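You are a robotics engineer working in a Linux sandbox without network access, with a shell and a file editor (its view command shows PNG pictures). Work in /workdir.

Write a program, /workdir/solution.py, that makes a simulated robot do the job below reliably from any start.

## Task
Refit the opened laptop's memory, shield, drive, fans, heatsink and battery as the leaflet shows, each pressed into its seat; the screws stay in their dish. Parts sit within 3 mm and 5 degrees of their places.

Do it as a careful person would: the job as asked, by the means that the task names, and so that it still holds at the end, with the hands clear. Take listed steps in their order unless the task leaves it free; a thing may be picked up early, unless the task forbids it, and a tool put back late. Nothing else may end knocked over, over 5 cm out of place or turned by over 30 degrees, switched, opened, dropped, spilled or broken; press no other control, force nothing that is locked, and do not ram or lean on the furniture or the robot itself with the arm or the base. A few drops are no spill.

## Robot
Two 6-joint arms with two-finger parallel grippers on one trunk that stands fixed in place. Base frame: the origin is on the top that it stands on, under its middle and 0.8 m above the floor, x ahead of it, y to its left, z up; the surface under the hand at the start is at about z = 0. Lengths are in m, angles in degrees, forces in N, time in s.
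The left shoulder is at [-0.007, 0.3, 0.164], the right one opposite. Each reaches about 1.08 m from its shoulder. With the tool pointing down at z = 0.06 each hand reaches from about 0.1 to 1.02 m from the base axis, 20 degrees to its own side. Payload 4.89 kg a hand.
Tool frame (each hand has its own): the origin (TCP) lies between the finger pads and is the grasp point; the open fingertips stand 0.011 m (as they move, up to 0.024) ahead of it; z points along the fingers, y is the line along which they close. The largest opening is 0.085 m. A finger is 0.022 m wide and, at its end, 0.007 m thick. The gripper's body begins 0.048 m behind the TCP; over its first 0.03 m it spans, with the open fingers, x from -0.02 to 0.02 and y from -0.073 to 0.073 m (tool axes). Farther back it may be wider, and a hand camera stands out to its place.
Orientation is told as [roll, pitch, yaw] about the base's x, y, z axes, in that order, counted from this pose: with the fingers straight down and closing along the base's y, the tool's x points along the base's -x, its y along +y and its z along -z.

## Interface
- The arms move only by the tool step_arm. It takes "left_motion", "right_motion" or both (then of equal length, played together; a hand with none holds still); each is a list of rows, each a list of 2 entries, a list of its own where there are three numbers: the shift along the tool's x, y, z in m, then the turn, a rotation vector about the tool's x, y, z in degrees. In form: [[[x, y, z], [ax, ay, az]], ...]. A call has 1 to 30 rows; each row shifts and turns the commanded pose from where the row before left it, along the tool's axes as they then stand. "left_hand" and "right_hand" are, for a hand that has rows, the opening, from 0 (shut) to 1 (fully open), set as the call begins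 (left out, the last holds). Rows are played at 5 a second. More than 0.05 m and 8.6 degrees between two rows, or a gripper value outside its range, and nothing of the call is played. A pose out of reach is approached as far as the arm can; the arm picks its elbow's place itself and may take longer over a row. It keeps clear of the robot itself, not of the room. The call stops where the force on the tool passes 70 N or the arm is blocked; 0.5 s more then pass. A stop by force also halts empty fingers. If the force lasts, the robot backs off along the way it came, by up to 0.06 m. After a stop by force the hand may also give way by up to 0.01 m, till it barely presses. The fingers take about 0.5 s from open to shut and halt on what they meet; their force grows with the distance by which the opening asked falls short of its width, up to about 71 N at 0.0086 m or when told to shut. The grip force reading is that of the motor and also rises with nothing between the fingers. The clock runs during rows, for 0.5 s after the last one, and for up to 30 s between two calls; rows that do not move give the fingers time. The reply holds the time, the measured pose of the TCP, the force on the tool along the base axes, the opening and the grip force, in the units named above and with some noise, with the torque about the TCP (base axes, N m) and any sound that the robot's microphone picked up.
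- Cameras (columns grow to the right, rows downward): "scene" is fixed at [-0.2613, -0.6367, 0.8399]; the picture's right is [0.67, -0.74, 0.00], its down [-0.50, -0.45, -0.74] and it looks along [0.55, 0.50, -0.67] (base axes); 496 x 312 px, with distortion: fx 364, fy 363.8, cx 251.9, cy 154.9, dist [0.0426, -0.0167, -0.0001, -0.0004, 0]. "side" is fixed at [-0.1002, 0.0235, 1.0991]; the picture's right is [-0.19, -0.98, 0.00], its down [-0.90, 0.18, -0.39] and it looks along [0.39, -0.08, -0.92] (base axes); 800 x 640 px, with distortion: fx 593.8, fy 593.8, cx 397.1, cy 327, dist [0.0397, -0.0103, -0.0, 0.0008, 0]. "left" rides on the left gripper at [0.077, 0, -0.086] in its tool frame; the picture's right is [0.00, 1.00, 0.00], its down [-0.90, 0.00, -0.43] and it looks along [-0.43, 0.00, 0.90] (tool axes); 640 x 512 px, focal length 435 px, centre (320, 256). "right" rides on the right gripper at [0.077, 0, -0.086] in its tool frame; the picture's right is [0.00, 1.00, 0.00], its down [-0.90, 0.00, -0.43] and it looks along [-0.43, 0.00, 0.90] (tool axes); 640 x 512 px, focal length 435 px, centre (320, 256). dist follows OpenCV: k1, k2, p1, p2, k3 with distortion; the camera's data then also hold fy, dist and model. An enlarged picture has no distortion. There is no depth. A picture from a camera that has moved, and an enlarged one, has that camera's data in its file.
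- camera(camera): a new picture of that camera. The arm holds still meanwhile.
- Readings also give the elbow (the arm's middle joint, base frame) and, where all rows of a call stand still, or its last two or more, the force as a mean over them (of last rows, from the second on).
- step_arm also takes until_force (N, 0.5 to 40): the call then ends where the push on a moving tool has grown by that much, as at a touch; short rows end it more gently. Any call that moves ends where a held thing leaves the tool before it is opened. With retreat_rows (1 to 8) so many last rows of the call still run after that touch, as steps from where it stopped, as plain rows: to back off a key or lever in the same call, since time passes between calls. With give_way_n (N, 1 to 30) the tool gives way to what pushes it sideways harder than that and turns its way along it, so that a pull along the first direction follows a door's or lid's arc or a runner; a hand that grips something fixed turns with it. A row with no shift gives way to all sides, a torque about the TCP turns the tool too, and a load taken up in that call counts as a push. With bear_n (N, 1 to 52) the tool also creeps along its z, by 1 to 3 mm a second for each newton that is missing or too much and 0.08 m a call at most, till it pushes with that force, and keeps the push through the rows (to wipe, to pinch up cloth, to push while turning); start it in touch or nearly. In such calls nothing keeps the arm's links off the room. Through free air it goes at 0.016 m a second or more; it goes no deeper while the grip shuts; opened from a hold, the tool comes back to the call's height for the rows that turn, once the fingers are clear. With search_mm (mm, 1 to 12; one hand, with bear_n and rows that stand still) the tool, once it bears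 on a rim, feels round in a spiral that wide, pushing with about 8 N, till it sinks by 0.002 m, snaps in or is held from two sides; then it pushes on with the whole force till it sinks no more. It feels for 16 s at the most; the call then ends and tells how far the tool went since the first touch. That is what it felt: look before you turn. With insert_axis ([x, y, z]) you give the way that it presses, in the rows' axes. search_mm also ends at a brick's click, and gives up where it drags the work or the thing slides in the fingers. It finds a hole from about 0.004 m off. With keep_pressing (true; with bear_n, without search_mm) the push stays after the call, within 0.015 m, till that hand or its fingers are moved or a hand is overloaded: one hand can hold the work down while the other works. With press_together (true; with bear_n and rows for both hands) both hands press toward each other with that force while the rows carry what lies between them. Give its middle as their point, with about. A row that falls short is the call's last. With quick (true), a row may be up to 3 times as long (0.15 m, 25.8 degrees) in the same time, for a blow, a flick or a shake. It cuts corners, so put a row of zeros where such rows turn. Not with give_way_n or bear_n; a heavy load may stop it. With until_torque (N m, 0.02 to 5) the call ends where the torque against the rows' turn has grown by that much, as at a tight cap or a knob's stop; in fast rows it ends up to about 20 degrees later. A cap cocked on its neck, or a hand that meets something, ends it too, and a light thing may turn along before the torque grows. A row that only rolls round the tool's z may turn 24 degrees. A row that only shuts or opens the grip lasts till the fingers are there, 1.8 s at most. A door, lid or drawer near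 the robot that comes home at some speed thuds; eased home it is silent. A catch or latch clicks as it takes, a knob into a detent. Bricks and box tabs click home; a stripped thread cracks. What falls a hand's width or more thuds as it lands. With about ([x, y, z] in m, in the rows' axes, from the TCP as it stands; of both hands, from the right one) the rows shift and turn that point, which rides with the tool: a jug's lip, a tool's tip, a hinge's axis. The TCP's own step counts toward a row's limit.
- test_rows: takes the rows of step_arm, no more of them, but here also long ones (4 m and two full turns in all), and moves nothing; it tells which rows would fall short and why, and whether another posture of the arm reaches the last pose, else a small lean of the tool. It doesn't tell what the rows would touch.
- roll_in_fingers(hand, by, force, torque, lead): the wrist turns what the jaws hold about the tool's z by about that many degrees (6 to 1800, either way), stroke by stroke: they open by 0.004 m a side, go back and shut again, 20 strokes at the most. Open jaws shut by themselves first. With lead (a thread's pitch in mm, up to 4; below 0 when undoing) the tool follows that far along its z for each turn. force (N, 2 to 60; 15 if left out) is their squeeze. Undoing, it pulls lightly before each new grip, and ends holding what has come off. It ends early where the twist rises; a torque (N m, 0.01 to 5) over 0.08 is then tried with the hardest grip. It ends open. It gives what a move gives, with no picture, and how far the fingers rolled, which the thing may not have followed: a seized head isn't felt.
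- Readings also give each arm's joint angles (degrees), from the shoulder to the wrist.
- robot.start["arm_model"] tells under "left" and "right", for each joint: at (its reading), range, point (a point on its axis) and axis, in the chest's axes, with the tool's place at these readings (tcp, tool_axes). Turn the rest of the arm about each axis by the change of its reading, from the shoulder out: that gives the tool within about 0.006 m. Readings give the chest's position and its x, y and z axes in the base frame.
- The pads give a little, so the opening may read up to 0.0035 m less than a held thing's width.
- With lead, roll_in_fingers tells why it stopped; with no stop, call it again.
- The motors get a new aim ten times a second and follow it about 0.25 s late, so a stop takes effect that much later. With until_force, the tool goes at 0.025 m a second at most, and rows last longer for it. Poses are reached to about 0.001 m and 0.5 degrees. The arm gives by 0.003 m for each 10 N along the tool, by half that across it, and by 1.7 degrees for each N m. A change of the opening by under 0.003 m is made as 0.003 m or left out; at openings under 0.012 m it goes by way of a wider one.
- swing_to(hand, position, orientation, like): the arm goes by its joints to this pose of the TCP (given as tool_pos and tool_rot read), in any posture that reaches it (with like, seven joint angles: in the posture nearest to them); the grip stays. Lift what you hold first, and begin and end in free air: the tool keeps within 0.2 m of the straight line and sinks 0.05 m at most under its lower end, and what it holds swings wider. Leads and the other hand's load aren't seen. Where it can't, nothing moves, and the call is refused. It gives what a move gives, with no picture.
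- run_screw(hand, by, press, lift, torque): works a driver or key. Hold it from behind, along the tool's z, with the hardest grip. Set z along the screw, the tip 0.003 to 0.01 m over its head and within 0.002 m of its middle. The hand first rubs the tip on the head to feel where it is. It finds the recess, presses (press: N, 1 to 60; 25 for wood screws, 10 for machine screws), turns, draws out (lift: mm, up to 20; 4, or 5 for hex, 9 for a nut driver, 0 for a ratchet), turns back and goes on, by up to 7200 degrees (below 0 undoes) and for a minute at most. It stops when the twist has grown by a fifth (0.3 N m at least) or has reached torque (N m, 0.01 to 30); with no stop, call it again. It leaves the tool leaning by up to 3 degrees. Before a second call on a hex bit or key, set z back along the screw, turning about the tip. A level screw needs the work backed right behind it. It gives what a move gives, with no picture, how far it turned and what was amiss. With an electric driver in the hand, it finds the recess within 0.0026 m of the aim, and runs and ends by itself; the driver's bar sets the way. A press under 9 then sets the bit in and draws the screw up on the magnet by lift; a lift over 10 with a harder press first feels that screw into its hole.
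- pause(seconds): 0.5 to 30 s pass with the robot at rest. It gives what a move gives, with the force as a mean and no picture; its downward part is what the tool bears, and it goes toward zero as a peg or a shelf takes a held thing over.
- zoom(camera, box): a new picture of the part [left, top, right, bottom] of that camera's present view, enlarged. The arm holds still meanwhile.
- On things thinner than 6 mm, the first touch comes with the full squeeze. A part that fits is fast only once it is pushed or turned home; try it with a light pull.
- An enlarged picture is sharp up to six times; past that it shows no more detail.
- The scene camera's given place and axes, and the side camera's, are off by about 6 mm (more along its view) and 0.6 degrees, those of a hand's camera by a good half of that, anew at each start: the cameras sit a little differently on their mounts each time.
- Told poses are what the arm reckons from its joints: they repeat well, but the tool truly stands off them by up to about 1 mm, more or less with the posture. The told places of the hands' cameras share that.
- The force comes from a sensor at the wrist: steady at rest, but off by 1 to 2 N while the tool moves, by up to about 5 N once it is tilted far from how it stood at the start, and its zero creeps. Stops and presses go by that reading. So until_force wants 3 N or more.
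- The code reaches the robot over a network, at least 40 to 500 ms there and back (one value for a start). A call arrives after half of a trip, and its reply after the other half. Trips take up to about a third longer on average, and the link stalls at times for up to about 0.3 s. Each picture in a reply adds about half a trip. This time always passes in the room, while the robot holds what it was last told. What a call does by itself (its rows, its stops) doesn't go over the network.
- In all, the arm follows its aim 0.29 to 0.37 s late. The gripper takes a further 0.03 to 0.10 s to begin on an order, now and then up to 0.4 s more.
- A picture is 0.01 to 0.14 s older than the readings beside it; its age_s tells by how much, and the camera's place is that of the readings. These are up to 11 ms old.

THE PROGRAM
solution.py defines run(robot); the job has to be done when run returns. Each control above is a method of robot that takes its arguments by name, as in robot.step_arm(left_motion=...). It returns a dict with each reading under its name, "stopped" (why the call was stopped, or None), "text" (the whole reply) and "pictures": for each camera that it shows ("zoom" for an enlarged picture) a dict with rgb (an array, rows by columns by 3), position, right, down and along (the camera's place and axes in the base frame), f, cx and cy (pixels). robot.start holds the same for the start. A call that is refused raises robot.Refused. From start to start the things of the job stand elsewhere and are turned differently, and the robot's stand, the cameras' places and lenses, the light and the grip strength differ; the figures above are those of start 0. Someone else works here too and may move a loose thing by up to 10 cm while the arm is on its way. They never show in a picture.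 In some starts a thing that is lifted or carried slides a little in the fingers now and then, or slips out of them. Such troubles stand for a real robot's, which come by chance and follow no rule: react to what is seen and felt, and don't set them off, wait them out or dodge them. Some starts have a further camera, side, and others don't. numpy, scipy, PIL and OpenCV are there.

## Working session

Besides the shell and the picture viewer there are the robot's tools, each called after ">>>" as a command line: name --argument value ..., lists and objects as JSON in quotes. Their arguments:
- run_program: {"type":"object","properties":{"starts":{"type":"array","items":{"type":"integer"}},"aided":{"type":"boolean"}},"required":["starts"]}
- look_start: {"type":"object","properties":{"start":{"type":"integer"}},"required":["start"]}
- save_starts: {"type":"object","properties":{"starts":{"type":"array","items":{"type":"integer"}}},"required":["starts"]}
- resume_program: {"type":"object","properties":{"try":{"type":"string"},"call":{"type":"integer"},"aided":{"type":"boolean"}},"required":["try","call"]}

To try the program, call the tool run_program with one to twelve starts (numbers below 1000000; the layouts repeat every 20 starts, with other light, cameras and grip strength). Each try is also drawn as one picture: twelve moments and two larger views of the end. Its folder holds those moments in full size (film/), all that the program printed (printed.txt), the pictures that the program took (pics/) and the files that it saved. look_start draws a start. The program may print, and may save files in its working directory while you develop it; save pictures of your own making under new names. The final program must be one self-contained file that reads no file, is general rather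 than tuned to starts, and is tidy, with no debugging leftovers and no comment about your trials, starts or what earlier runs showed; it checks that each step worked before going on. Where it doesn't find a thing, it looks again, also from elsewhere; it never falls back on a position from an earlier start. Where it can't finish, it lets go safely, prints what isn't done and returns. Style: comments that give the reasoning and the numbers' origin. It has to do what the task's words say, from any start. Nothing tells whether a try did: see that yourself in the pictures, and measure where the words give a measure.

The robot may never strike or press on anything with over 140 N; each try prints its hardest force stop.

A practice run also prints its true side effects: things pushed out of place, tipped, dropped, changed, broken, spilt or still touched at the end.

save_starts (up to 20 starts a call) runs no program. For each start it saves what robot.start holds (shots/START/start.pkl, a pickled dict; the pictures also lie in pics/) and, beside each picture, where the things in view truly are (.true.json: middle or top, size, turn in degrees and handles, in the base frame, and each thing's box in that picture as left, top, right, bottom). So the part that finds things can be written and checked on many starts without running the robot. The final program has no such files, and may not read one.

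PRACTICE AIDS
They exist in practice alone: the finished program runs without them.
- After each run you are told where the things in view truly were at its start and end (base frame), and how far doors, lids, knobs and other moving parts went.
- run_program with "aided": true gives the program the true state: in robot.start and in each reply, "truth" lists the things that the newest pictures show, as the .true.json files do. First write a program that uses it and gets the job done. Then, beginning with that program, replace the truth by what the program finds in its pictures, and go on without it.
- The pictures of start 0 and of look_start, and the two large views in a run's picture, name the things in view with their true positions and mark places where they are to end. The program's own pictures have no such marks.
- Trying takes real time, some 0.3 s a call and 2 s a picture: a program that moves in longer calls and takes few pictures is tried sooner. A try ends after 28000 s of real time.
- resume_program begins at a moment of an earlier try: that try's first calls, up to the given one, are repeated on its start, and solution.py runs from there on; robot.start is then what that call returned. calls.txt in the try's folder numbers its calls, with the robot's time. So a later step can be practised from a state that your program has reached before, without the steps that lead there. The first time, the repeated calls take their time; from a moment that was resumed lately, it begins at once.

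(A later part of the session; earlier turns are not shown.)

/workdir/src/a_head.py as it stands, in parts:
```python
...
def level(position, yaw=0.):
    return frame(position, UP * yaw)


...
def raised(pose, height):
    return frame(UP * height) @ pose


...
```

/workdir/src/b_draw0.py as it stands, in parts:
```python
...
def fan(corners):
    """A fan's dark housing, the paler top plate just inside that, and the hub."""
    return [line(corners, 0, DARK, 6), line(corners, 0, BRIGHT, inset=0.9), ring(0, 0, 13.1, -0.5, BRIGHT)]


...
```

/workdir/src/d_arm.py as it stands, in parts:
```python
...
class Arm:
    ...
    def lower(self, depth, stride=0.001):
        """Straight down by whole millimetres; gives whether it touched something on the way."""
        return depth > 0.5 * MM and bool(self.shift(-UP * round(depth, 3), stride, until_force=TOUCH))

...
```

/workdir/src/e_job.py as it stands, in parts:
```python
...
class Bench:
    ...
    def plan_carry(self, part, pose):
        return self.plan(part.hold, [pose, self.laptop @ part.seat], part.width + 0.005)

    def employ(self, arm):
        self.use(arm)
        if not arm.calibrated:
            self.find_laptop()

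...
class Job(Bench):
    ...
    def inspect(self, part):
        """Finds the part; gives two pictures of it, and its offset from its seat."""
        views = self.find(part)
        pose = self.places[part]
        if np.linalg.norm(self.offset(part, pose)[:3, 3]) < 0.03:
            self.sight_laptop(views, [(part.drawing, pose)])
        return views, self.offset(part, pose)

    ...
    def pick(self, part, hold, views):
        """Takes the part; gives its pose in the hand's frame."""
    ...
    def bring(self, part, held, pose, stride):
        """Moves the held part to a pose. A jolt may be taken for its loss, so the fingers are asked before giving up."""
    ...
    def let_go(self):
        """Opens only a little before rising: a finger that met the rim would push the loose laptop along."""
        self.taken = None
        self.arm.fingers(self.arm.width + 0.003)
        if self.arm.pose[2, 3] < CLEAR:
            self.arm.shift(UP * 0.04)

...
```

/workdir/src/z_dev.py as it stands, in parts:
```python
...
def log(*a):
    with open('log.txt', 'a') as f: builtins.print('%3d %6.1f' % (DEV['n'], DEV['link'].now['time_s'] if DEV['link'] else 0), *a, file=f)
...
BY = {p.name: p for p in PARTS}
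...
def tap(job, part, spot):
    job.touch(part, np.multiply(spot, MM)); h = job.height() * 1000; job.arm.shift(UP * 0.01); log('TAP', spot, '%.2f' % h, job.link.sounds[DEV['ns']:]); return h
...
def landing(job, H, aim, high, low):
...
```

```bash
cd /workdir && cat src/c_vision.py && cat src/z_dev.py && cat mk.sh res.py last.sh lg.sh goon.py
```

```text
# ---------------------------------------------------------------- seeing

class View:
    """A picture from a hand camera, in which drawings can be searched for and measured."""

    def __init__(self, picture, mount, hand, width):
        self.rgb = cv2.GaussianBlur(picture['rgb'].astype(np.float32), (0, 0), 0.7)
        self.slopes = [cv2.Sobel(self.rgb, -1, *way, scale=1 / 8) for way in ((1, 0), (0, 1))]
        # Most of a picture is plain, so its lower quartile of slopes is the camera's grain.
        self.faint = max(1.0, 3 * np.percentile(np.hypot(*self.slopes).mean(2), 25))
        axes = np.stack([picture['right'], picture['down'], picture['along']], 1)
        self.told = frame(picture['position'], Rotation.from_matrix(axes).as_rotvec(degrees=True))
        self.mount = mount  # the camera's true place on the hand; shared, so calibrating mends old views too
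        self.focal = picture['f']
        self.centre = np.array([picture['cx'], picture['cy']]) - 0.5
        self.clear = np.zeros(self.rgb.shape[:2], np.uint8)
        self.clear[3:-3, 3:-3] = 1
        for side in (-1, 1):
            finger = [(x, side * y, z) for x in (-0.012, 0.012) for y in (width / 2, width / 2 + 0.008)
                      for z in (-tip_ahead(width), 0.02)]
            knuckle = [(x, side * y, 0.025) for x in (-0.015, 0.015) for y in (0.4 * width, width / 2 + 0.045)]
            self.block(self.clear, cv2.convexHull(np.float32(self.pixels(hand, finger + knuckle)))[:, 0])

    @property
    def camera(self):
        return self.told @ self.mount

    def pixels(self, pose, points):
        seen = carry(inverse(self.camera) @ pose, points)
        return self.centre + self.focal * seen[..., :2] / np.maximum(seen[..., 2:], 0.01)

    @staticmethod
    def block(mask, corners):
        corners = [np.int32(np.round(corners))]
        cv2.fillPoly(mask, corners, 0)
        cv2.polylines(mask, corners, True, 0, 7)

    def mask(self, covers):
        """The pixels that neither the fingers nor the (drawing, pose) pairs in covers hide."""
        mask = self.clear.copy()
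        for drawing, pose in covers:
            self.block(mask, self.pixels(pose, drawing.outline))
        return mask

    @staticmethod
    def sample(image, pixels, how=cv2.INTER_LINEAR):
        return cv2.remap(image, np.float32(pixels), None, how)

    def colours(self, pose, x0, x1, y0, y1):
        """Red, green and blue at 49 spots of a patch (mm) on a thing's top."""
        spots = np.stack(np.broadcast_arrays(np.linspace(x0, x1, 7)[None], np.linspace(y0, y1, 7)[:, None], 0), -1)
        return self.sample(self.rgb, self.pixels(pose, spots * MM)).reshape(-1, 3) + 1

    def search(self, drawing, guess, radius, turn, covers=(), count=1):
        """The likeliest poses within radius and turn of the guess, best first.

        The picture is laid flat at the thing's height, and its edge directions are correlated with the
        drawing's. Clutter has no favourite direction and sums to nothing, whatever the light.
        """
        pixel = (self.camera[2, 3] - guess[2, 3]) / self.focal
        cell = max(pixel, np.clip(radius / 8, drawing.size / 120, max(drawing.size / 40, 0.002)))
        half, span, fine = int(drawing.size / cell) + 2, int(radius / cell) + 1, round(cell / pixel)
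        cells = 2 * (half + span) + 1
        axis = ((np.arange(cells * fine) + 0.5) / fine - cells / 2) * cell
        grid = np.stack(np.broadcast_arrays(axis[None], axis[:, None], np.median(drawing.points[:, 2])), -1)
        pixels = self.pixels(level(guess[:3, 3]), grid)
        flat = self.sample(self.rgb, pixels)
        slope = cv2.Sobel(flat, -1, 1, 0, scale=1 / 8) + 1j * cv2.Sobel(flat, -1, 0, 1, scale=1 / 8)
        power = (abs(slope) ** 2).mean(2) + (2 * self.faint) ** 2
        maps = np.dstack([slope.mean(2) / np.sqrt(power), (slope ** 2).mean(2) / power]).view(np.float32)
        maps *= self.sample(self.mask(covers), pixels, cv2.INTER_NEAREST)[..., None]
        maps = cv2.GaussianBlur(cv2.resize(maps, (cells, cells), interpolation=cv2.INTER_AREA), (0, 0), 0.6)
        size = [fft.next_fast_len(cells)] * 2
        spectra = fft.fft2(maps.view(np.complex64).transpose(2, 0, 1), size)

        steps = int(np.radians(turn) * drawing.size / (1.5 * cell)) + 1
        yaws = np.linspace(-turn, turn, 2 * steps + 1)
        best, best_yaw = np.zeros((2, 2 * span + 1, 2 * span + 1))
        for yaw in yaws:
            axes = (level((0, 0, 0), yaw) @ guess)[:3, :3]
            spots = np.round(drawing.points @ axes[:2].T / cell).astype(int) + half
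            outward = drawing.normals @ (axes[0] + 1j * axes[1])
            wanted = np.c_[-drawing.tones * outward, (drawing.tones == 0) * outward ** 2]
            pattern = np.zeros((2, 2 * half + 1, 2 * half + 1), np.complex64)
            np.add.at(pattern, (slice(None), spots[:, 1], spots[:, 0]), wanted.T)
            score = fft.ifft2((spectra * fft.fft2(pattern, size).conj()).sum(0)).real[:2 * span + 1, :2 * span + 1]
            best_yaw[score > best] = yaw
            best = np.maximum(best, score)

        poses = []
        while len(poses) < count and best.max() > 0:
            row, column = np.unravel_index(best.argmax(), best.shape)
            pose = level((0, 0, 0), best_yaw[row, column]) @ guess
            pose[:3, 3] = guess[:3, 3] + cell * np.array([column - span, row - span, 0])
            # A wide search is coarse, too coarse to start a fit from.
            poses += self.search(drawing, pose, 2 * cell, 2 * (yaws[1] - yaws[0]), covers) if span > 16 else [pose]
            cv2.circle(best, (int(column), int(row)), 8, 0, -1)
        return poses

    def anywhere(self, drawing, height, count):
        """The likeliest poses in the whole picture, for a thing at about this height."""
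        eye, way = self.camera[:3, 3], self.camera[:3, :3] @ [0, -0.2, 1]
        return self.search(drawing, level(eye + way * (height - eye[2]) / way[2]), 0.75 * eye[2], 180, count=count)

    def match(self, drawing, pose, reach, mask):
        """Looks across each drawn edge, reach pixels either way, for the edge in the picture.

        Gives the drawn points in sight, where each is seen, the way across it, and which were found.
        """
        points = drawing.points.copy()
        eye = (inverse(pose) @ self.camera)[:3, 3]
        # Where a side wall faces the camera, the outline that shows is its lower edge.
        points[:, 2] -= drawing.walls * (((eye - points) * drawing.normals).sum(1) > 0)
        pixels = self.pixels(pose, points)
        sight = self.sample(mask, pixels[None], cv2.INTER_NEAREST)[0] > 0
        points, pixels, tones = points[sight], pixels[sight], drawing.tones[sight, None]
        if not sight.any():
            return points, pixels, pixels, sight[sight]
        along = self.pixels(pose, points + MM * np.cross(UP, drawing.normals[sight])) - pixels
        along /= np.linalg.norm(along, axis=1, keepdims=True)
        across = along[:, ::-1] * [-1, 1]
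        offsets = np.arange(-reach - 1., reach + 2)
        rungs = pixels[:, None] + offsets[:, None] * across[:, None]
        slopes = np.stack([sum(self.sample(image, rungs + k * along[:, None], cv2.INTER_CUBIC) for k in (-2, 0, 2))
                           for image in self.slopes], -1) / 3
        rise, crosswise = (np.einsum('nkcd,nd->nkc', slopes, way) for way in (across, along))
        strength = np.where(tones, -tones * rise.mean(2), np.sqrt((rise ** 2).mean(2)))
        before, here, after = strength[:, :-2], strength[:, 1:-1], strength[:, 2:]
        peaks = (here > before) & (here >= after) & (here > self.faint + 2 * abs(crosswise[:, 1:-1]).mean(2))
        merit = peaks * np.sqrt(abs(here)) * np.exp(-(offsets[1:-1] / (reach + 1)) ** 2)
        pick = np.arange(len(points)), merit.argmax(1)
        bend = np.minimum(before - 2 * here + after, -1e-6)[pick]
        shift = offsets[1:-1][pick[1]] + np.clip(0.5 * (before - after)[pick] / bend, -0.5, 0.5)
        return points, pixels + shift[:, None] * across, across, merit[pick] > 0


def fit(drawing, guess, views, covers=(), play=(0.002, 1.), whole=0.2):
    """Refines a pose by least squares over the edges; gives it with the share of them that fit.

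    play is how far height (m) and tilt (degrees) are expected to differ from the guess. A few edges fit
    anywhere, so the share is counted out of at least the part whole of the drawing, in sight or not.
    """
    spread = [0.02, 0.02, play[0], play[1], play[1], 20.]
    masks = [view.mask(covers) for view in views]

    def posed(x):
        return guess @ frame(*np.split(x * spread, 2))

    def misses(x):
        pose = posed(x)
        return np.concatenate([((view.pixels(pose, points) - seen) * across).sum(1)[found]
                               for view, (points, seen, across, found) in zip(views, matches)])

    def costs(x):
        # Stray edges count less and less; neighbouring points err together, so ten count as one.
        miss = misses(x) / (0.3 * reach)
        return np.r_[miss / (1 + miss ** 2) ** 0.4 / np.sqrt(10), x]

    x = np.zeros(6)
    for reach in (6, 4, 3, 2, 2):
        matches = [view.match(drawing, posed(x), reach, mask) for view, mask in zip(views, masks)]
        x = least_squares(costs, x, method='lm', max_nfev=50).x
    in_sight = sum(len(match[0]) for match in matches)
    return posed(x), (abs(misses(x)) < 1).sum() / max(in_sight, whole * len(drawing.points) * len(views))


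def locate(drawing, guess, views, radius, turn, covers=(), **options):
    """The best fit near the guess, and its share: from the guess itself and from what a search turns up."""
    starts = [guess] + views[-1].search(drawing, guess, radius, turn, covers, count=2)
    found = [fit(drawing, start, views, covers, **options) for start in starts]
    # Long straight edges fit all along their length, so the guess is left only for something clearly better.
    return max(found, key=lambda item: item[1] + 0.02 * (item is found[0]))




# ======================================================================== development only
import pickle, time as _time, traceback
np.set_printoptions(precision=2, suppress=True, linewidth=170)
DEV = dict(n=0, link=None, shots={}, states={}, cpu=0)
NAMES = {id(v): k for k, v in list(globals().items()) if isinstance(v, Drawing)}
def ps(T): return 'None' if T is None else '(%.2f %.2f %.2f | %.2f %.2f %.2f)' % (*T[:3, 3] * 1000, *turn_of(T))
import builtins
def log(*a):
    with open('log.txt', 'a') as f: builtins.print('%3d %6.1f' % (DEV['n'], DEV['link'].now['time_s'] if DEV['link'] else 0), *a, file=f)
def print(*a): log('!!!!', *a); DEV.setdefault('said', []).append(str(a[0])[:60])
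def _wrap(owner, name, after):
    old = getattr(owner, name) if not isinstance(owner, dict) else owner[name]
    def new(*a, **k):
        r = old(*a, **k); after(r, *a, **k); return r
    if isinstance(owner, dict): owner[name] = new
    else: setattr(owner, name, new)
def _call(r, link, name, **k):
    if DEV.get('job'): DEV['states'][DEV['n']] = snapshot(DEV['job'])
    DEV['n'] += 1; DEV['link'] = link; DEV['truth'] = r.get('truth') or DEV.get('truth')
    notes = [l[:90] for l in r['text'].split('\n') if l.startswith(('heard', 'stopped'))]
    if name == 'step_arm':
        h = 'left' if 'left_motion' in k else 'right'
        if notes or 'bear_n' in k or 'until_force' in k or (h + '_hand' in k and not np.any(k[h + '_motion'])):
            T = leaning(r[h + '_tool_pos'], *r[h + '_tool_rot'][::-1])
            log('   ', h, {x: round(v, 3) for x, v in k.items() if isinstance(v, (int, float))}, 'tip', carry(T, -UP * tip_ahead(r[h + '_grip_width'])) * 1000, r[h + '_tool_rot'],
                'F', r[h + '_contact_force'], 'w', r[h + '_grip_width'], r[h + '_grasp_force'], [n[:22] + n[30:62] if n.startswith('stopped in') else n for n in notes] or '')
    if name == 'camera':
        DEV['pic'] = r['pictures'][k['camera']]
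_wrap(Link, 'call', _call)
_wrap(Job, '__init__', lambda r, job, robot: DEV.update(job=job, link=job.link))
BY = {p.name: p for p in PARTS}
def snapshot(job):
    return pickle.dumps(dict(laptop=job.laptop, places={p.name: T for p, T in job.places.items()}, seated={p.name: T for p, T in job.seated.items()},
        sounds=list(job.link.sounds), hushed=job.hushed, arm=job.arm.name, arms={a.name: (a.mount, a.calibrated) for a in job.arms}))
def restore(robot, state, n):
    robot.start.setdefault('arm_model', {h: dict(point=[[0.06, y, -0.1639]]) for h, y in (('left', 0.42), ('right', -0.42))})
    job, s = Job(robot), pickle.loads(state); DEV['n'] = n
    job.laptop = s['laptop']; job.places = {BY[k]: T for k, T in s['places'].items()}; job.seated = {BY[k]: T for k, T in s['seated'].items()}
    job.link.sounds += s.get('sounds', ['snap'] * len(job.seated)); DEV['ns'] = len(job.link.sounds); job.hushed = s.get('hushed', len(job.seated))
    for a in job.arms:
        a.mount[:], a.calibrated = s['arms'][a.name]
        if a.name == s['arm']: job.arm = a
    return job
def truth(*names):
    for t in DEV['truth'] or []:
        if any(n in t['name'] for n in names) and 'blue' not in t['name']: log('   TRUE', t['name'], t['centre'], t.get('yaw'), t.get('tilt'), t.get('foot_top_z'))
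def _look(v, arm):
    v.n = DEV['n']
    DEV['shots'][v.n] = dict(jpg=cv2.imencode('.png', DEV['pic']['rgb'])[1], cam={k: x for k, x in DEV['pic'].items() if k != 'rgb'}, arm=arm.name, hand=arm.pose, width=arm.width, mount=arm.mount.copy(), truth=DEV['truth'], fits=[])
_wrap(Arm, 'look', _look)
def _locate(r, drawing, guess, views, radius, turn, covers=(), **k):
    log('  locate', NAMES[id(drawing)], [v.n for v in views], ps(r[0]), '%.2f' % r[1], 'moved', ps(inverse(guess) @ r[0]))
    for v in views: DEV['shots'][v.n]['fits'].append(dict(name=NAMES[id(drawing)], pose=r[0], share=r[1], guess=guess, views=[v.n for v in views], covers=[(NAMES[id(d)], T) for d, T in covers], options=k, radius=radius, turn=turn))
_wrap(globals(), 'locate', _locate)
_wrap(Bench, 'spot_laptop', lambda r, job, v: log('  spot laptop', v.n, ps(r)))
_wrap(Bench, 'spot_part', lambda r, job, part, v: log('  spot', part.name, v.n, ps(r)))
_wrap(Arm, 'push', lambda r, arm, f: DEV.setdefault('pushes', []).append('%d:%.2f%s' % (f, DEV['job'].height() * 1000, '' if DEV.get('ns', 0) == len(arm.link.sounds) else str(arm.link.sounds[DEV.get('ns', 0):]))) or DEV.update(ns=len(arm.link.sounds)))
_wrap(Job, 'touch', lambda r, job, part, spot: DEV.update(pushes=['t:%.2f%s' % (job.height() * 1000, job.link.sounds[DEV.get('ns', 0):] or '')], ns=len(job.link.sounds)))
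_wrap(Job, 'press', lambda r, job, part, spot, forces: log('PRESSED', part.name, '%.0f' % (spot[1] * 1000), 'proud %.2f' % (r[1] * 1000), job.arm.name, job.arm.read('tool_rot')[1], *DEV['pushes'], job.link.sounds[DEV['ns']:] or ''))
_wrap(Bench, 'calibrate', lambda r, job, g: log('calibrated', r, job.arm.name, ps(job.arm.mount), 'laptop', ps(job.laptop)))
_wrap(Job, 'sight_both', lambda r, job, part, held: log(' offset', part.name, ps(job.offset(part, job.arm.pose @ r)), 'held', ps(r)))
< truncated lines 238-258 >
...pend('F%.0f' % arm.read('contact_force')[2]); new = job.link.sounds[h:]; z += new; h = len(job.link.sounds)
        if new[-1:] == ['snap']: break
        done.append(f)
    for f in [x for x in done[::-1] if x < 50] + [2]:
        arm.push(f); z.append(arm.tip[2] * 1000); z += job.link.sounds[h:]; h = len(job.link.sounds)
    arm.shift(UP * 0.02, 0.005); log('PROBE', point, ['%.2f' % x if not isinstance(x, str) else x for x in z], job.link.sounds[h:])
def drag(job, point, ways, yaw=0, force=6):
    arm = job.arm; goal = level(carry(job.laptop, np.multiply(point, MM)) + UP * tip_ahead(0), yaw_of(job.laptop) + yaw)
    arm.travel(raised(goal, 0.02), 0.06, 0); arm.descend(raised(goal, 0.006)); arm.lower(0.012); t0 = arm.tip; out = []
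    for w in [(0, 0)] + ways + [None]:
        if w is None: arm.push(2)
        else: arm.rows([arm.row(np.multiply((*w, 0), MM))] + [STILL] * 3, **arm.bearing(force))
        d = (arm.tip - t0) * 1000; F = arm.read('contact_force'); out.append('%.1f,%.1f z%.2f F%.1f,%.1f,%.0f' % (d[0], d[1], arm.tip[2] * 1000, *F))
    arm.shift(UP * 0.02, 0.005); log('PROBE drag', point, ' | '.join(out))
def pinch(job, spot, width, ways, force=4, z=0.014):
    arm = job.arm; P = flat(job.places[BY['heatsink']]); p = carry(P, np.multiply((*spot, 0), MM)); p[2] = z + tip_ahead(width * MM)
    goal = level(p, yaw_of(P) + 90)
    arm.travel(raised(goal, 0.02), 0.06, (width + 5) * MM); arm.descend(raised(goal, 0.006)); arm.descend(goal); arm.fingers((width - 3) * MM); t0 = arm.tip; out = ['w %.1f g %.0f off %s' % (arm.width * 1000, arm.read('grasp_force'), (arm.pose - goal)[:3, 3] * 1000)]
    for w in [(0, 0)] + ways + [None]:
        if w is None: arm.push(1.5)
        else: arm.rows([arm.row(np.multiply((*w, 0), MM))] + [STILL] * 3, **arm.bearing(force))
        d = (arm.tip - t0) * 1000; F = arm.read('contact_force'); out.append('%.1f,%.1f z%.2f F%.1f,%.1f,%.0f' % (d[0], d[1], arm.tip[2] * 1000, *F))
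    arm.fingers(arm.width + 0.003); arm.shift(UP * 0.02, 0.005); log('PROBE pinch', spot, ' | '.join(out))
def height(job, pts, yaw=0):
    arm = job.arm; out = []
    for i, point in enumerate(pts):
        goal = level(carry(job.laptop, np.multiply((*point, 19), MM)) + UP * tip_ahead(0), yaw_of(job.laptop) + yaw)
        arm.travel(goal, 0.06, 0) if i == 0 else arm.move(goal, stride=0.015)
        arm.lower(0.014); t = carry(inverse(job.laptop), arm.tip) * 1000; out.append('%.0f,%.0f: %.1f' % (t[0], t[1], arm.tip[2] * 1000)); arm.shift(UP * (0.02 - arm.tip[2]))
    log('PROBE h', yaw, ' | '.join(out))
def tap(job, part, spot):
    job.touch(part, np.multiply(spot, MM)); h = job.height() * 1000; job.arm.shift(UP * 0.01); log('TAP', spot, '%.2f' % h, job.link.sounds[DEV['ns']:]); return h
def sweep(job, part, start, way, z, yaw=0):
    """start: fingertip middle in the seat's frame"""
    arm = job.arm; S = job.laptop @ part.seat; p = carry(S, np.multiply((*start, 0), MM)); p[2] = z * MM + tip_ahead(0)
    goal = level(p, yaw_of(S) + yaw); arm.travel(raised(goal, 0.012), 0.06, 0); arm.descend(goal); out = []
    for w in [(0, 0)] + way:
        arm.rows([arm.row(np.multiply((*w, 0)[:3], MM)), STILL, STILL]); t = carry(inverse(S), arm.tip) * 1000
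        out.append('%.1f,%.1f z%.1f F%.1f,%.1f,%.1f' % (t[0], t[1], arm.tip[2] * 1000, *arm.read('contact_force')) + str(job.link.sounds[DEV['ns']:] or '')); DEV['ns'] = len(job.link.sounds)
    arm.shift(UP * 0.015); log('SWEEP', ' | '.join(out))
_run = run
def run(robot):
    t = _time.time()
    try:
        globals().get('dev_run', _run)(robot)
    except Exception:
        log(traceback.format_exc(limit=-4)); builtins.print(traceback.format_exc(limit=0)[-150:])
    DEV['states'][DEV['n']] = snapshot(DEV['job'])
    pickle.dump(DEV['shots'], open('shots.pkl', 'wb')); pickle.dump(DEV['states'], open('states.pkl', 'wb'))
    job = DEV['job']
    builtins.print('real %.0f s; %d troubles; ' % (_time.time() - t, len(DEV.get('said', []))) + ''.join(x[0] for x in job.link.sounds), len(job.seated), 'seated')
def feelings(job, what):
    arm = job.arm; t = carry(inverse(job.laptop), arm.tip) * 1000
    log('   FEEL', what, 'tip %.2f %.2f %.2f' % tuple(t), arm.read('tool_rot'), 'F', arm.read('contact_force'), 'T', arm.read('torque'), job.link.sounds[DEV['ns']:] or ''); DEV['ns'] = len(job.link.sounds)
def landing(job, H, aim, high, low):
    arm = job.arm; views, off = job.inspect(H); _, hold = job.plan_carry(H, job.places[H]); held = job.pick(H, hold, views)
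    start, seat = flat(arm.pose @ held), job.laptop @ H.seat
    for stop in [frame((min(0, seat[0, 3] - start[0, 3]), 0, 0)) @ start, raised(seat, 0.03)]: job.bring(H, held, stop, 0.02)
    A = level((aim[0] * MM, aim[1] * MM, 0), aim[2])
    held = job.sight_both(H, held)
    arm.descend(raised(job.laptop @ H.seat @ A, high * MM) @ inverse(held)); held = job.sight_both(H, held)
    for rnd in range(2):
        goal = raised(job.laptop @ H.seat @ A, high * MM) @ inverse(held); out = []
        for i in range(12):
            e = inverse(A) @ job.offset(H, arm.pose @ held); p = carry(e, [(-0.03, 0, 0), (0.05, 0, 0), (0, 0.15, 0), (0, -0.15, 0)]) * 1000
            err = max(abs(p[0, 1]), abs(p[1, 1]), abs(p[2, 0]) / 2.5, abs(p[3, 0]) / 2.5); out.append('%.2f' % err)
            if err < 0.25: break
            sg = (-1) ** i
            arm.follow([raised(goal, 0.004) @ level((0.003 * sg, 0.003 * (-1) ** (i // 2), 0), 2 * sg), goal]); arm.settle(goal)
        log('   dither', *out)
        if i == 0 and rnd: break
        held = job.sight_both(H, held)
    if low < high: arm.lower((high - low) * MM)
    log('RELEASE', aim, high, low, ps(job.offset(H, arm.pose @ held)))
    job.places[H] = arm.pose @ held; job.let_go()
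    job.inspect(H); tap(job, H, (18, 165, 0.3)); tap(job, H, (18, -161, 0.3))
def rub(job, part, spot, ways, force):
    arm = job.arm; job.touch(part, np.multiply(spot, MM)); t0 = arm.tip; out = ['t%.2f' % (t0[2] * 1000)]
    def note(w=''):
        d = (arm.tip - t0) * 1000; out.append('%s %.1f,%.1f z%.2f F%.0f,%.0f,%.0f%s' % (w, d[0], d[1], arm.tip[2] * 1000, *arm.read('contact_force'), ''.join(x[0] for x in job.link.sounds[DEV['ns']:]))); DEV['ns'] = len(job.link.sounds)
    arm.push(force); note()
    for w in ways:
        arm.rows([arm.row(np.multiply((*w, 0), MM))] + [STILL] * 3, **arm.bearing(force)); note('%d%d' % w)
    for f in (force / 2, 2): arm.push(f); note()
    arm.shift(UP * 0.02, 0.005); log('RUB', spot, ' |'.join(out))
def landing2(job, H, y0, shift, tilt, back=None, x0=0, yaw0=0):
    arm = job.arm; views, off = job.inspect(H); _, hold = job.plan_carry(H, job.places[H]); held = job.pick(H, hold, views)
    def entry(t): return level((x0 * MM, y0 * MM, 0), yaw0) @ frame((0, -0.161, 0), (t, 0, 0)) @ frame((0, 0.161, 0))
    E = entry(tilt)
    job.bring(H, held, raised(job.laptop @ H.seat @ E, 0.03), 0.02)
    held = job.sight_both(H, held)
    for height, slack, tries in (0.012, 0.002, 1), (0.005, 0.0009, 5):
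        for attempt in range(tries):
            goal = raised(job.laptop @ H.seat @ E, H.release + height) @ inverse(held)
            if attempt > 1: arm.move(raised(goal, 0.004) @ level((0, 0, 0), 2 * (-1) ** attempt))
            arm.descend(goal); held = job.sight_both(H, held)
            offset = inverse(E) @ job.offset(H, arm.pose @ held)
            if H.miss(offset) < slack + 0.0001 * attempt: break
    def note(w): log('LAND', w, ps(job.offset(H, arm.pose @ held)), arm.read('contact_force'), ''.join(x[0] for x in job.link.sounds[DEV['ns']:])); DEV['ns'] = len(job.link.sounds)
    note('aligned %s' % ((y0, shift, tilt, back, x0, yaw0),))
    arm.lower(offset[2, 3] - H.release); arm.rows([STILL] * 2); note('down')
    S = job.laptop @ H.seat
    arm.rows([arm.row(S[:3, 1] * shift * MM)] + [STILL] * 3); note('shifted')
    back = tilt if back is None else back
    P = carry(S, (0, -0.161, 0)); start = arm.pose
    arm.follow([frame(P, -S[:3, 0] * back * k / 3) @ frame(-P) @ start for k in (1, 2, 3)]); arm.rows([STILL] * 2); note('level')
    held = job.sight_both(H, held); note('seen')
    job.places[H] = arm.pose @ held; job.let_go()
    tap(job, H, (18, 160, 0.3))
def shove(job, part, spot, forces, ways=(), yaw=0, roll=0):
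    arm = job.arm; P = job.places[part]; place = level(carry(P, np.multiply(spot, MM)), yaw_of(P))
    hold = level((0, 0, 0), yaw) @ frame(turn=(roll, 0, 0)) @ frame((0, np.sign(roll) * 0.007, tip_ahead(0)))
    arm.travel(raised(place @ hold, 0.02), CLEAR, 0); arm.descend(raised(place @ hold, 0.005)); arm.lower(0.014); t0 = arm.tip
    out = ['t%.2f' % (t0[2] * 1000)]
    def note(w=''):
        d = (arm.tip - t0) * 1000; F, T = np.array(arm.read('contact_force')), np.array(arm.read('torque')); T = T - np.cross(arm.tip - arm.pose[:3, 3], F)
        out.append('%s %.1f,%.1f z%.2f F%.0f,%.0f,%.0f @%.0f,%.0f %s' % (w, d[0], d[1], arm.tip[2] * 1000, *F, -T[1] / F[2] * 1000, T[0] / F[2] * 1000, ''.join(x[0] for x in job.link.sounds[DEV['ns']:]))); DEV['ns'] = len(job.link.sounds)
    for f in forces: arm.push(f); note()
    for w in ways:
        arm.rows([arm.row(np.multiply((*w, 0), MM))] + [STILL] * 3, **arm.bearing(forces[-1])); note('%d%d' % w)
    for f in (forces[-1] / 2, 8, 2): arm.push(f)
    note(); arm.shift(UP * 0.02, 0.005); log('SHOVE', spot, roll, ' |'.join(out))
def landing3(job, H, y0, tilt, y1=0, deep=0.5, x0=0):
    arm = job.arm; views, off = job.inspect(H); _, hold = job.plan_carry(H, job.places[H]); held = job.pick(H, hold, views)
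    def entry(t, y, z): return frame((x0 * MM, y * MM + 0.17, z * MM), (-t, 0, 0)) @ frame((0, -0.17, 0))
    E = entry(tilt, y0, 0)
    job.bring(H, held, raised(job.laptop @ H.seat @ E, 0.03), 0.02)
    held = job.sight_both(H, held)
    for height, slack, tries in (0.014, 0.002, 1), (0.008, 0.0009, 5):
        for attempt in range(tries):
            goal = raised(job.laptop @ H.seat @ E, height) @ inverse(held)
            if attempt > 1: arm.move(raised(goal, 0.004) @ level((0, 0, 0), 2 * (-1) ** attempt))
            arm.descend(goal); held = job.sight_both(H, held)
            offset = inverse(E) @ job.offset(H, arm.pose @ held)
            if H.miss(offset) < slack + 0.0001 * attempt: break
    def note(w):
        o = job.offset(H, arm.pose @ held); log('LAND', w, ps(o), 'fin', carry(o, (0, 0.17, 0)) * 1000 - [0, 170, 0], arm.read('contact_force'), ''.join(x[0] for x in job.link.sounds[DEV['ns']:])); DEV['ns'] = len(job.link.sounds)
    note('aligned %s' % ((y0, tilt, y1, deep, x0),))
    S = job.laptop @ H.seat
    arm.lower(offset[2, 3] - deep * MM); arm.rows([STILL] * 2); note('down')
    arm.move(S @ entry(tilt, y1, deep) @ inverse(held), stride=0.001); arm.rows([STILL] * 2); note('shifted')
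    arm.follow([S @ entry(t, y1, deep) @ inverse(held) for t in np.linspace(tilt, 0.5, 7)[1:]]); arm.rows([STILL] * 2); note('level')
    held = job.sight_both(H, held); note('seen')
    job.places[H] = arm.pose @ held; job.let_go()
    job.inspect(H)
    tap(job, H, (18, 165, 0.3))
def landing4(job, H, y0, tilt, y1=-0.2, deep=-1.5):
    arm = job.arm; views, off = job.inspect(H); _, hold = job.plan_carry(H, job.places[H]); held = job.pick(H, hold, views)
    def entry(t, y, z): return frame((0, y * MM + 0.17, z * MM), (-t, 0, 0)) @ frame((0, -0.17, 0))
    E = entry(tilt, y0, 0)
    job.bring(H, held, raised(job.laptop @ H.seat @ E, 0.03), 0.02)
    held = job.sight_both(H, held)
    for height, slack, tries in (0.014, 0.002, 1), (0.008, 0.0009, 5):
        for attempt in range(tries):
            goal = raised(job.laptop @ H.seat @ E, height) @ inverse(held)
            if attempt > 1: arm.move(raised(goal, 0.004) @ level((0, 0, 0), 2 * (-1) ** attempt))
            arm.descend(goal); held = job.sight_both(H, held)
            offset = inverse(E) @ job.offset(H, arm.pose @ held)
            if H.miss(offset) < slack + 0.0001 * attempt: break
    def note(w):
        o = job.offset(H, arm.pose @ held); f = lambda y: '%.1f,%.1f,%.1f' % tuple(carry(o, (0, y * MM, 0)) * 1000 - [0, y, 0])
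        log('LAND', w, 'L', f(170), 'R', f(-170), 'ry %.1f' % turn_of(o)[1], arm.read('contact_force'), arm.read('torque')[0], ''.join(x[0] for x in job.link.sounds[DEV['ns']:])); DEV['ns'] = len(job.link.sounds)
    note('aligned %s' % ((y0, tilt, y1, deep),))
    S = job.laptop @ H.seat
    arm.lower(offset[2, 3] - 0.5 * MM); arm.rows([STILL] * 2); note('down')
    arm.move(S @ entry(tilt, y1, deep) @ inverse(held), stride=0.001); arm.rows([STILL] * 2); note('shifted')
    poses = [S @ entry(t, y1, deep) @ inverse(held) for t in np.linspace(tilt, 1, 7)[1:]]
    with contextlib.suppress(Trouble): arm.follow(poses, until_force=TOUCH)
    arm.rows([STILL] * 2); note('level')
    for w in 0, 1, -1, -1, 1:
        if job.offset(H, arm.pose @ held)[2, 3] < 0.003 and w: break
        arm.rows([arm.row(S[:3, 1] * w * MM)] + [STILL] * 3, **arm.bearing(3)); note('wiggle %d' % w)
    held = job.sight_both(H, held); note('seen')
    arm.shift(UP * MM)
    job.places[H] = arm.pose @ held; job.let_go()
    job.inspect(H)
    tap(job, H, (18, 165, 0.3))
#!/bin/sh
# mk.sh            final program;  mk.sh dev [extra.py]  with logging
cd /workdir
cat src/a_head.py src/b_draw0.py src/b_draw1.py src/c_vision.py src/d_arm.py src/e_job.py > solution.py
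[ -n "$1" ] && cat src/z_dev.py $2 >> solution.py
python3 -c "import solution"
# res.py RUN CALL < body : builds solution.py that goes on from that call with the job's state
import sys,pickle,glob,os,textwrap
r,call=sys.argv[1].split('_'),int(sys.argv[2]); d=glob.glob('/workdir/runs/%03d_start%s'%(int(r[0]),r[1] if r[1:] else '*'))[0]
st=pickle.load(open(d+'/states.pkl','rb'))[call]
open('/workdir/extra.py','w').write('\ndef dev_run(robot):\n    job = restore(robot, %r, %d); arm = job.arm\n'%(st,call)+textwrap.indent(sys.stdin.read(),'    '))
os.system('/workdir/mk.sh dev extra.py'); print(os.path.relpath(d,'/workdir'),call)
#!/bin/sh
cd /workdir; date; for d in $(ls -d runs/$(ls runs | tail -1 | cut -c1-3)_*); do echo "== $d"; grep -v "  locate \|TRUE\| tip \[\|  spot${1:+\|$1}" $d/log.txt | sed 's/^ *\([0-9]*\) *[0-9.]* */\1 /; s/  */ /g' | cut -c1-${W:-260}; done
#!/bin/sh
# lg.sh RUN_startS [from] [to] : the main lines of the log;  with V=1 also the moves
f=$(ls /workdir/runs/*$1/log.txt)
if [ -n "$V" ]; then pat="  locate "; else pat="  locate \|TRUE\| tip \[\| offset "; fi
( [ -n "$L" ] && cat $f || grep -v "$pat" $f; [ -z "$V" ] && grep "heard\|blocked" $f ) | sort -n -s -k1,1 | awk -v a=${2:-0} -v b=${3:-99999} '$1+0>=a && $1+0<=b' | sed 's/^ *\([0-9]*\) *[0-9.]* */\1 /; s/ROW[0-9]*he force on the tool changed by*/touch/; s/stopped in row [0-9]* (.\{0,8\}he force on the tool changed by*/touch/; s/  */ /g; s/{.until_force.: 3.5}/dn/' | cut -c1-170

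def dev_run(robot):
    job = Job(robot); job.begin()
    for part in PARTS:
        try: job.refit(part)
        except Trouble as t: print(t)
```

```bash
cd /workdir && cat src/b_draw0.py && cut -c1-220 src/b_draw1.py
```

```text
# ---------------------------------------------------------------- drawings of the things

BRIGHT, DARK, EITHER = 1, -1, 0  # the inside of an edge against what lies outside it


def line(corners, z, tone=EITHER, wall=0., inset=0.):
    """Edge samples (mm) along corners that run anticlockwise round the inside; wall is the drop outside."""
    corners = np.c_[corners, np.full(len(corners), z)]
    rows = []
    for a, b in zip(corners, corners[1:]):
        length = np.linalg.norm(b - a)
        way = (b - a) / length
        outward = np.cross(way, UP)
        count = max(1, round((length - 2) / 1.5) + 1)
        for s in np.linspace(1, length - 1, count):  # 1.5 mm apart, and clear of the blurred corners
            rows.append([*(a + s * way - inset * outward), *outward, tone, wall])
    return rows


def box(x0, x1, y0, y1, z, tone=EITHER, wall=0.):
    return line([(x0, y0), (x1, y0), (x1, y1), (x0, y1), (x0, y0)], z, tone, wall)


def ring(x, y, r, z, tone=EITHER):
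    angles = np.linspace(0, 2 * np.pi, max(12, round(4 * r)), endpoint=False)
    return [[x + r * c, y + r * s, z, c, s, 0, tone, 0] for c, s in zip(np.cos(angles), np.sin(angles))]


def fan(corners):
    """A fan's dark housing, the paler top plate just inside that, and the hub."""
    return [line(corners, 0, DARK, 6), line(corners, 0, BRIGHT, inset=0.9), ring(0, 0, 13.1, -0.5, BRIGHT)]


class Drawing:
    """The edges by which a thing is known, and the outline of what it covers."""

    def __init__(self, edges, outline=None):
        rows = np.concatenate(edges)
        self.points, self.normals = rows[:, :3] * MM, rows[:, 3:6]
        self.tones, self.walls = rows[:, 6], rows[:, 7] * MM
        self.size = np.linalg.norm(self.points, axis=1).max()
        flat = cv2.convexHull(np.float32(rows[:, :2]))[:, 0] if outline is None else np.array(outline)
        self.outline = np.c_[flat, np.zeros(len(flat))] * MM


# All in mm, measured from pictures of the things themselves. The laptop's origin is on the bench under its
# middle, x from the hinges to the battery bay, y to the left. A part's origin is on its top face, and its axes
# are the laptop's once it is seated.
LAPTOP = Drawing([
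    # memory bed and its pad, processors, a strip between them, the drive's socket
    box(-96.3, -53.3, -7.8, 67.5, 9.9, BRIGHT), box(-76.8, -60.9, -0.1, 59.8, 10, DARK),
    box(-41.9, -17.7, 14.1, 51.2, 9.7), box(-69.4, -42.2, -59.8, -32.7, 9.6),
    box(-72.1, -39.7, -12.8, -11.5, 10.6, BRIGHT), box(-123, -99.8, 35.7, 40.6, 13.7, DARK, 4),
    # screw bosses and screws
    *(ring(x, y, 2.3, 12, BRIGHT) for x, y in (
        (-13.2, 58.7), (-10.2, 21.8), (-45.6, -5.5), (-27.7, -50.7), (-56.5, -79.4), (-76.4, -31),
        (-70.4, 130), (13.7, -140.6), (-8.4, -76.9), (-110.9, -44.4))),
    ring(13.8, 11.8, 4.3, 10.5, BRIGHT), ring(13.4, -63.9, 4.1, 10.6, BRIGHT), ring(-70.6, 109.5, 3.6, 10.4, BRIGHT),
    # chips and plugs
    box(-5.1, 2.4, 70.7, 78, 10.2, DARK), box(-3.4, 3.7, -34.4, -27.2, 10.2, DARK),
    box(-5.7, 0.7, -12.4, -6.5, 10.3, DARK), box(-19.7, -13.8, -70.7, -65.5, 10.2, DARK),
    box(-114.3, -107.1, 54.7, 62.1, 10.2, DARK), box(8.8, 15.1, 50.5, 68.5, 11.8, DARK, 2),
    box(1.1, 6.6, -71.8, -64.4, 11.7, DARK, 2),
    # ribbon cables
    line([(21, 17.1), (58, 16.5)], 8.8, BRIGHT), line([(58, 27.6), (21, 27.8)], 8.9, BRIGHT),
    line([(40.5, 88), (40.7, 155)], 8.3, BRIGHT), line([(34.4, 155), (34.1, 88)], 8.3, BRIGHT),
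    line([(54.9, -159.5), (55, -87.4), (41, -88)], 8.7, BRIGHT), line([(30, -20.6), (61, -20.6)], 8.7, BRIGHT),
    # labels and brackets
    box(46.5, 58.6, -13.3, -1, 8.8, BRIGHT), box(82.4, 93.7, -162, -151.8, 8.5, BRIGHT),
    box(77.7, 87.5, 11.3, 21.6, 8.7, BRIGHT), box(51.2, 61.4, -85.6, -64.7, 8, BRIGHT),
    box(-120.4, -108.6, -81.9, -65.5, 11.3, BRIGHT), box(-101.6, -98.3, 71.7, 97, 11.7, BRIGHT),
    box(16.5, 29.1, -163.8, -137.3, 9.6, BRIGHT), line([(32.6, 132), (32.1, 159.7), (19.6, 159.5)], 9.1, BRIGHT),
    box(63.3, 84.9, 160.6, 165.6, 11.4, BRIGHT), box(-111.7, -103.2, -100.2, -91.3, 12.5, BRIGHT),
    # the right hinge with its screws, and the corner beside it
    line([(-95.6, -121.2), (-112.8, -120.7), (-112.4, -155.2), (-101.9, -155), (-101.1, -136)], 11.1),
    ring(-107.1, -137.3, 1.9, 11.9, BRIGHT), ring(-104, -131.2, 1.5, 11.6, DARK), ring(-109.5, -144.1, 1.5, 11.6, DARK),
    box(-109.9, -105, -169.2, -164, 10.1, DARK), box(-100.2, -94.7, -139.1, -135.3, 11.2, BRIGHT),
    line([(-83, -175), (-83.1, -165.3), (-96, -165.3), (-96.1, -175)], 13.6),
    # where the green board meets the dark film and the fan bays
    line([(14.2, 98.6), (6.6, 91.3), (-0.5, 86.3), (-8.8, 82.9), (-5.6, 62.7), (3.2, 46), (4.1, -1), (-13.7, -1.8),
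          (-14, -12.1), (-21, -11.3), (-26.1, -50.1), (-25.3, -77.4), (-13.4, -78.4), (-3.2, -81.4), (5, -86.6),
          (11.4, -93.7)], 9.9, BRIGHT),
    line([(-90.2, -155.8), (-91.6, -115.2), (-93.7, -38.1), (-98.1, -37.1), (-97.8, 33.2)], 9.9, BRIGHT),
], outline=[(-127, -181), (127, -181), (127, 181), (-127, 181)])

MEMORY = Drawing([  # board, label, chip, contacts
    line([(-15, -33.8), (15, -33.8), (15, 33.8), (-15, 33.8)], 0, EITHER, 0.8), box(-3.6, 7.6, -14, 27, 0.9, BRIGHT),
    box(-3.9, 8.2, -29.7, -18, 0.8, DARK), box(-15, -12, -32.6, 32.6, 0, BRIGHT)])

DRIVE = Drawing([  # board, sticker, contacts, gilt notch
    box(-10.9, 10.9, -40, 40, 0, EITHER, 0.8), box(3.1, 8.5, -37.2, -31.9, 0, BRIGHT),
    line([(-9.5, 37.6), (10, 37.6)], 0, BRIGHT), line([(4, -40), (2.9, -37), (0, -35.8), (-2.9, -37), (-4, -40)], 0, BRIGHT)])

SHIELD = Drawing([  # can, printed mark
    box(-20.9, 20.9, -37, 37, 0, EITHER, 4), box(-20.8, 20.8, -36.9, 36.9, 0),
    line([(2, -8.7), (8, -9.7), (7.9, -5.4), (2.8, -4.2), (2, -8.7)], 0, DARK)])

BROWN_FAN = Drawing(fan([
    (32.9, 32.9), (-49.5, 31.2), (-50.2, 2.6), (-48.4, -9.2), (-43.7, -18.9), (-37.3, -26.7), (-28, -33),
    (-18.2, -36.2), (-7, -37.4), (4.3, -36.2), (14.8, -32.3), (23.7, -26.2), (29.7, -18.7), (33.2, -10.3),
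    (34.1, -2.3), (32.7, 6.3), (29.6, 12.4)]))

BLACK_FAN = Drawing(fan([
    (31, -17.6), (33.9, -12.4), (35.1, -4.4), (34.7, 4.2), (32.5, 13.5), (26.8, 24.4), (19.8, 30.8), (7.7, 35.6),
    (-4.5, 37.8), (-16.5, 36.8), (-28, 33.3), (-37.7, 26.7), (-45.1, 17.8), (-49.8, 7.8), (-51.2, -1.2),
    (-50.1, -10.9), (-50.4, -32), (32, -34.1)]))

HEATSINK = Drawing([
    # pipes and fins
    line([(-33.7, 164.1), (-40.6, 158.8), (-45.8, 151.4), (-48.5, 142), (-48.8, 109.8), (-46.4, 101.5), (-41.7, 94.1),
          (-9.4, 67.6)], -0.6, DARK, 1.5),
    line([(1, 72), (-35.1, 101.4), (-39, 109.7), (-38.8, 139.2)], -0.6, DARK, 1.5),
    line([(-52.7, -70), (-52, -140.2), (-47.7, -151.8), (-40.6, -160.3), (-32.6, -165.2)], -0.7, DARK, 1.5),
    line([(-32.7, -145.6), (-35.3, -139.3), (-36.4, -74.4), (-34.8, -69.9)], -0.4, DARK, 1.5),
    line([(-30.8, 151.6), (49, 153)], -0.3, DARK, 5), line([(56.3, 152.6), (56.5, 170.6)], 0.2, DARK),
    line([(55.2, -168), (55.2, -155)], 0.3, DARK),
    # the pipes' flat tops, which still show inside the dark laptop
    line([(8.5, 69.2), (10.2, -14.9), (8.8, -21.3), (4.6, -26.9), (-42.8, -55.2), (-48.7, -61.6), (-51.6, -70),
          (-51, -136.9), (-49, -146.8), (-41.7, -157.9), (-29.8, -165.6)], -0.6, BRIGHT),
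    line([(-46.1, -85.5), (-46.3, -70.5), (-43.7, -63.5), (-38.9, -58.9), (7.7, -31), (13.2, -24.5), (15.8, -16.4),
          (14.3, 69.2)], -0.4, BRIGHT),
    line([(-12.5, -49), (-35.3, -62), (-40.7, -67.4), (-42.6, -74.7), (-42.3, -85.5)], -0.5, BRIGHT),
    line([(-28.6, -150.4), (-34.2, -144.7), (-36.5, -137.1), (-37.5, -73.3), (-34.8, -67.5), (-9.9, -53.1)],
         -0.4, BRIGHT),
    line([(50.4, -162.9), (-23.1, -161.4)], -0.9, BRIGHT), line([(50.4, -154.3), (-23.1, -152.9)], -0.8, BRIGHT),
    line([(50.8, 171.7), (-22, 167.2)], 0.3, BRIGHT),
    # plates and spring arms
    line([(-7.3, 64.7), (-10.4, 55.5), (-8.7, 2)], -2.3, DARK, 0.5),
    line([(-4.2, -10.5), (-35, -11.7), (-35.2, -25.4)], -2.6, DARK, 0.5),
    line([(-42.6, -35.2), (-56.6, -35.5), (-55.9, -67.5)], -2.2, DARK, 0.5),
    line([(-14.9, -76.8), (-3.6, -61.9), (8.2, -53.8)], -1.6, DARK, 0.5),
    line([(12.9, -54), (13.3, -61.7), (29, -61.6), (29.6, -12.9), (21.8, -12.8)], -2.3, DARK, 0.5),
    line([(21.9, 0), (40.8, 0.6), (40.8, 47.4), (19.9, 46.5)], -2.3, DARK, 0.5),
    line([(19.7, 64.2), (19.2, 73.9), (2.8, 72.5)], -2.3, DARK, 0.5),
    # label, black pads, copper ring
    box(-48.6, -38.3, -137.6, -86.3, 0.7, BRIGHT), box(-6.5, -1.5, -17.5, -10.7, -1.9, DARK),
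    box(-42.8, -37.5, 139.1, 145, 0, DARK), ring(27.6, 23.4, 3.5, -1, BRIGHT),
], outline=[(57, 176), (-34, 176), (-49, 145), (-49, 103), (-10, 66), (-11, -10), (-35, -11), (-57, -35), (-53, -145),
            (-33, -178), (57, -178), (57, -146), (-35, -143), (-35, -72), (-19, -82), (12, -58), (30, -62), (30, 0),
            (41, 0), (41, 47), (20, 74), (1, 73), (-38, 106), (-38, 148), (57, 151)])

BATTERY = Drawing([  # body, label, plug
    box(-31, 31, -142, 142, 0, DARK, 6), box(-15.3, 15.1, -130.3, -93.5, 0, BRIGHT),
    box(-57.3, -52.9, 54.8, 70.8, -2.7, BRIGHT),
    # In the hand its ends are out of sight: the lead's white wire and the marks between the cells stand in for them.
    line([(-52, 61.5), (-42, 60.9), (-32, 58.7)], -1.8, BRIGHT), line([(-32, 60.9), (-42, 63.1), (-52, 63.7)], -1.8, BRIGHT),
    *(line([(x, y + side * 0.55), (x - side * 6, y + side * 0.55)], 0, DARK)
      for y in (-71, 71) for side in (-1, 1) for x in (side * 3 - 27.5, side * 3 + 27.5)),
], outline=[(31, 142), (-31, 142), (-31, 71), (-58, 71), (-58, 53), (-31, 53), (-31, -142), (31, -142)])
```

```bash
cd /workdir && python3 res.py 35_12 281 <<'EOF'
H = BY['heatsink']
def remove(fan, y):
    job.places[fan] = job.laptop @ job.seated.pop(fan)
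    views, off = job.inspect(fan); arm, hold = job.plan_carry(fan, job.places[fan]); job.employ(arm)
    views, off = job.inspect(fan)
    held = job.pick(fan, hold, views)
    P = level((0.083, y, 0.0165), 0)
    job.bring(fan, held, raised(job.laptop @ P, 0.03), 0.02); job.arm.lower(0.03, 0.003); job.let_go(); job.seated[fan] = P
    log('REMOVED', fan.name, job.link.sounds)
remove(BY['brown fan'], 0.1)
for y in (-1, -0.5, 0, 0.6, 1.2):
    landing(job, H, (0, y, 0), 6, 2.1); tap(job, H, (45, 165, 0.3))
EOF
```

```text
runs/035_start12 281
```

>>> resume_program --try "runs/035_start12" --call 281

```text
start 12: the program ran to its end; ended at 1164 s after 385 calls; force stops 0; side effects: none; picture: runs/072_start12/film.png
truly, at the start (base frame, m): memory module middle [0.281, 0.48, 0.016], turned -89.0 degrees; memory shield middle [0.216, 0.479, 0.013], turned -89.0 degrees; teal ssd middle [0.251, 0.385, 0.016], turned 1.0 degrees; brown cooling fan middle [0.233, 0.677, 0.018], turned -89.0 degrees; black cooling fan middle [0.239, 0.586, 0.018], turned -89.0 degrees; heatsink middle [0.387, 0.543, 0.016], turned -89.0 degrees; laptop battery middle [0.524, -0.08, 0.005], turned -90.0 degrees; keyboard connector latch middle [0.365, 0.036, 0.012], turned to -0.0 degrees (shut 0.0, open 90.0); touchpad connector latch middle [0.364, 0.074, 0.012], turned to -0.0 degrees (shut 0.0, open 90.0); keyboard ribbon cable middle [0.388, 0.036, 0.009], turned to -0.0 degrees (shut 0.0, open 50.0); touchpad ribbon cable middle [0.388, 0.073, 0.009], turned to -0.0 degrees (shut 0.0, open 50.0); backlight ribbon cable middle [0.376, 0.011, 0.01], turned to -0.0 degrees (shut 0.0, open 50.0); sensor ribbon cable middle [0.377, 0.0, 0.01], turned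 to -0.0 degrees (shut 0.0, open 50.0); opened laptop middle [0.348, 0.05, 0.012], turned -90.0 degrees; usb board connector latch middle [0.364, -0.029, 0.012], turned to -0.0 degrees (shut 0.0, open 90.0); laptop lid middle [0.349, 0.05, 0.003], turned to -0.0 degrees (shut 0.0, open 135.0)
truly, at the end (base frame, m): memory module middle [0.277, 0.083, 0.012], turned -89.0 degrees; memory shield middle [0.274, 0.083, 0.012], turned -90.0 degrees; teal ssd middle [0.239, 0.049, 0.012], turned -90.0 degrees; brown cooling fan middle [0.421, 0.15, 0.014], turned -90.0 degrees; black cooling fan middle [0.324, -0.055, 0.011], turned -89.0 degrees; heatsink middle [0.313, 0.053, 0.015], turned -90.0 degrees; laptop battery middle [0.524, -0.08, 0.005], turned -90.0 degrees; white antenna lead middle [0.321, 0.249, 0.005], turned to 0.0 degrees (shut 0.0, open 150.0); audio board connector latch middle [0.363, 0.134, 0.012], turned to -0.0 degrees (shut 0.0, open 90.0); audio board ribbon cable middle [0.374, 0.136, 0.01], turned to 0.0 degrees (shut 0.0, open 50.0); red screwdriver middle [0.38, 0.288, 0.007], turned 98.0 degrees; left fan wheel middle [0.433, 0.152, 0.014], turned to -0.8 degrees (shut 0.0, open 360.0); touchpad connector latch middle [0.364, 0.076, 0.012], turned to -0.0 degrees (shut 0.0, open 90.0); touchpad ribbon cable middle [0.388, 0.076, 0.009], turned to -0.0 degrees (shut 0.0, open 50.0); laptop lid middle [0.349, 0.052, 0.003], turned to -0.0 degrees (shut 0.0, open 135.0); bit magnetiser middle [0.485, 0.329, 0.01], turned -90.0 degrees
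truly, parts that move: keyboard connector latch turns from 0 (shut) to 90 (open) degrees: -0 at the start, -0 to -0 on the way, -0 at the end; touchpad connector latch turns from 0 (shut) to 90 (open) degrees: -0 at the start, -0 to -0 on the way, -0 at the end; keyboard ribbon cable turns from 0 (shut) to 50 (open) degrees: -0 at the start, -0 to -0 on the way, 0 at the end; touchpad ribbon cable turns from 0 (shut) to 50 (open) degrees: -0 at the start, -0 to -0 on the way, -0 at the end; backlight ribbon cable turns from 0 (shut) to 50 (open) degrees: -0 at the start, -0 to -0 on the way, 0 at the end; sensor ribbon cable turns from 0 (shut) to 50 (open) degrees: -0 at the start, -0 to -0 on the way, -0 at the end; usb board connector latch turns from 0 (shut) to 90 (open) degrees: -0 at the start, -0 to -0 on the way, -0 at the end; laptop lid turns from 0 (shut) to 135 (open) degrees: -0 at the start, -0 to -0 on the way, -0 at the end
real 732 s; 0 troubles; sssssp 5 seated
```

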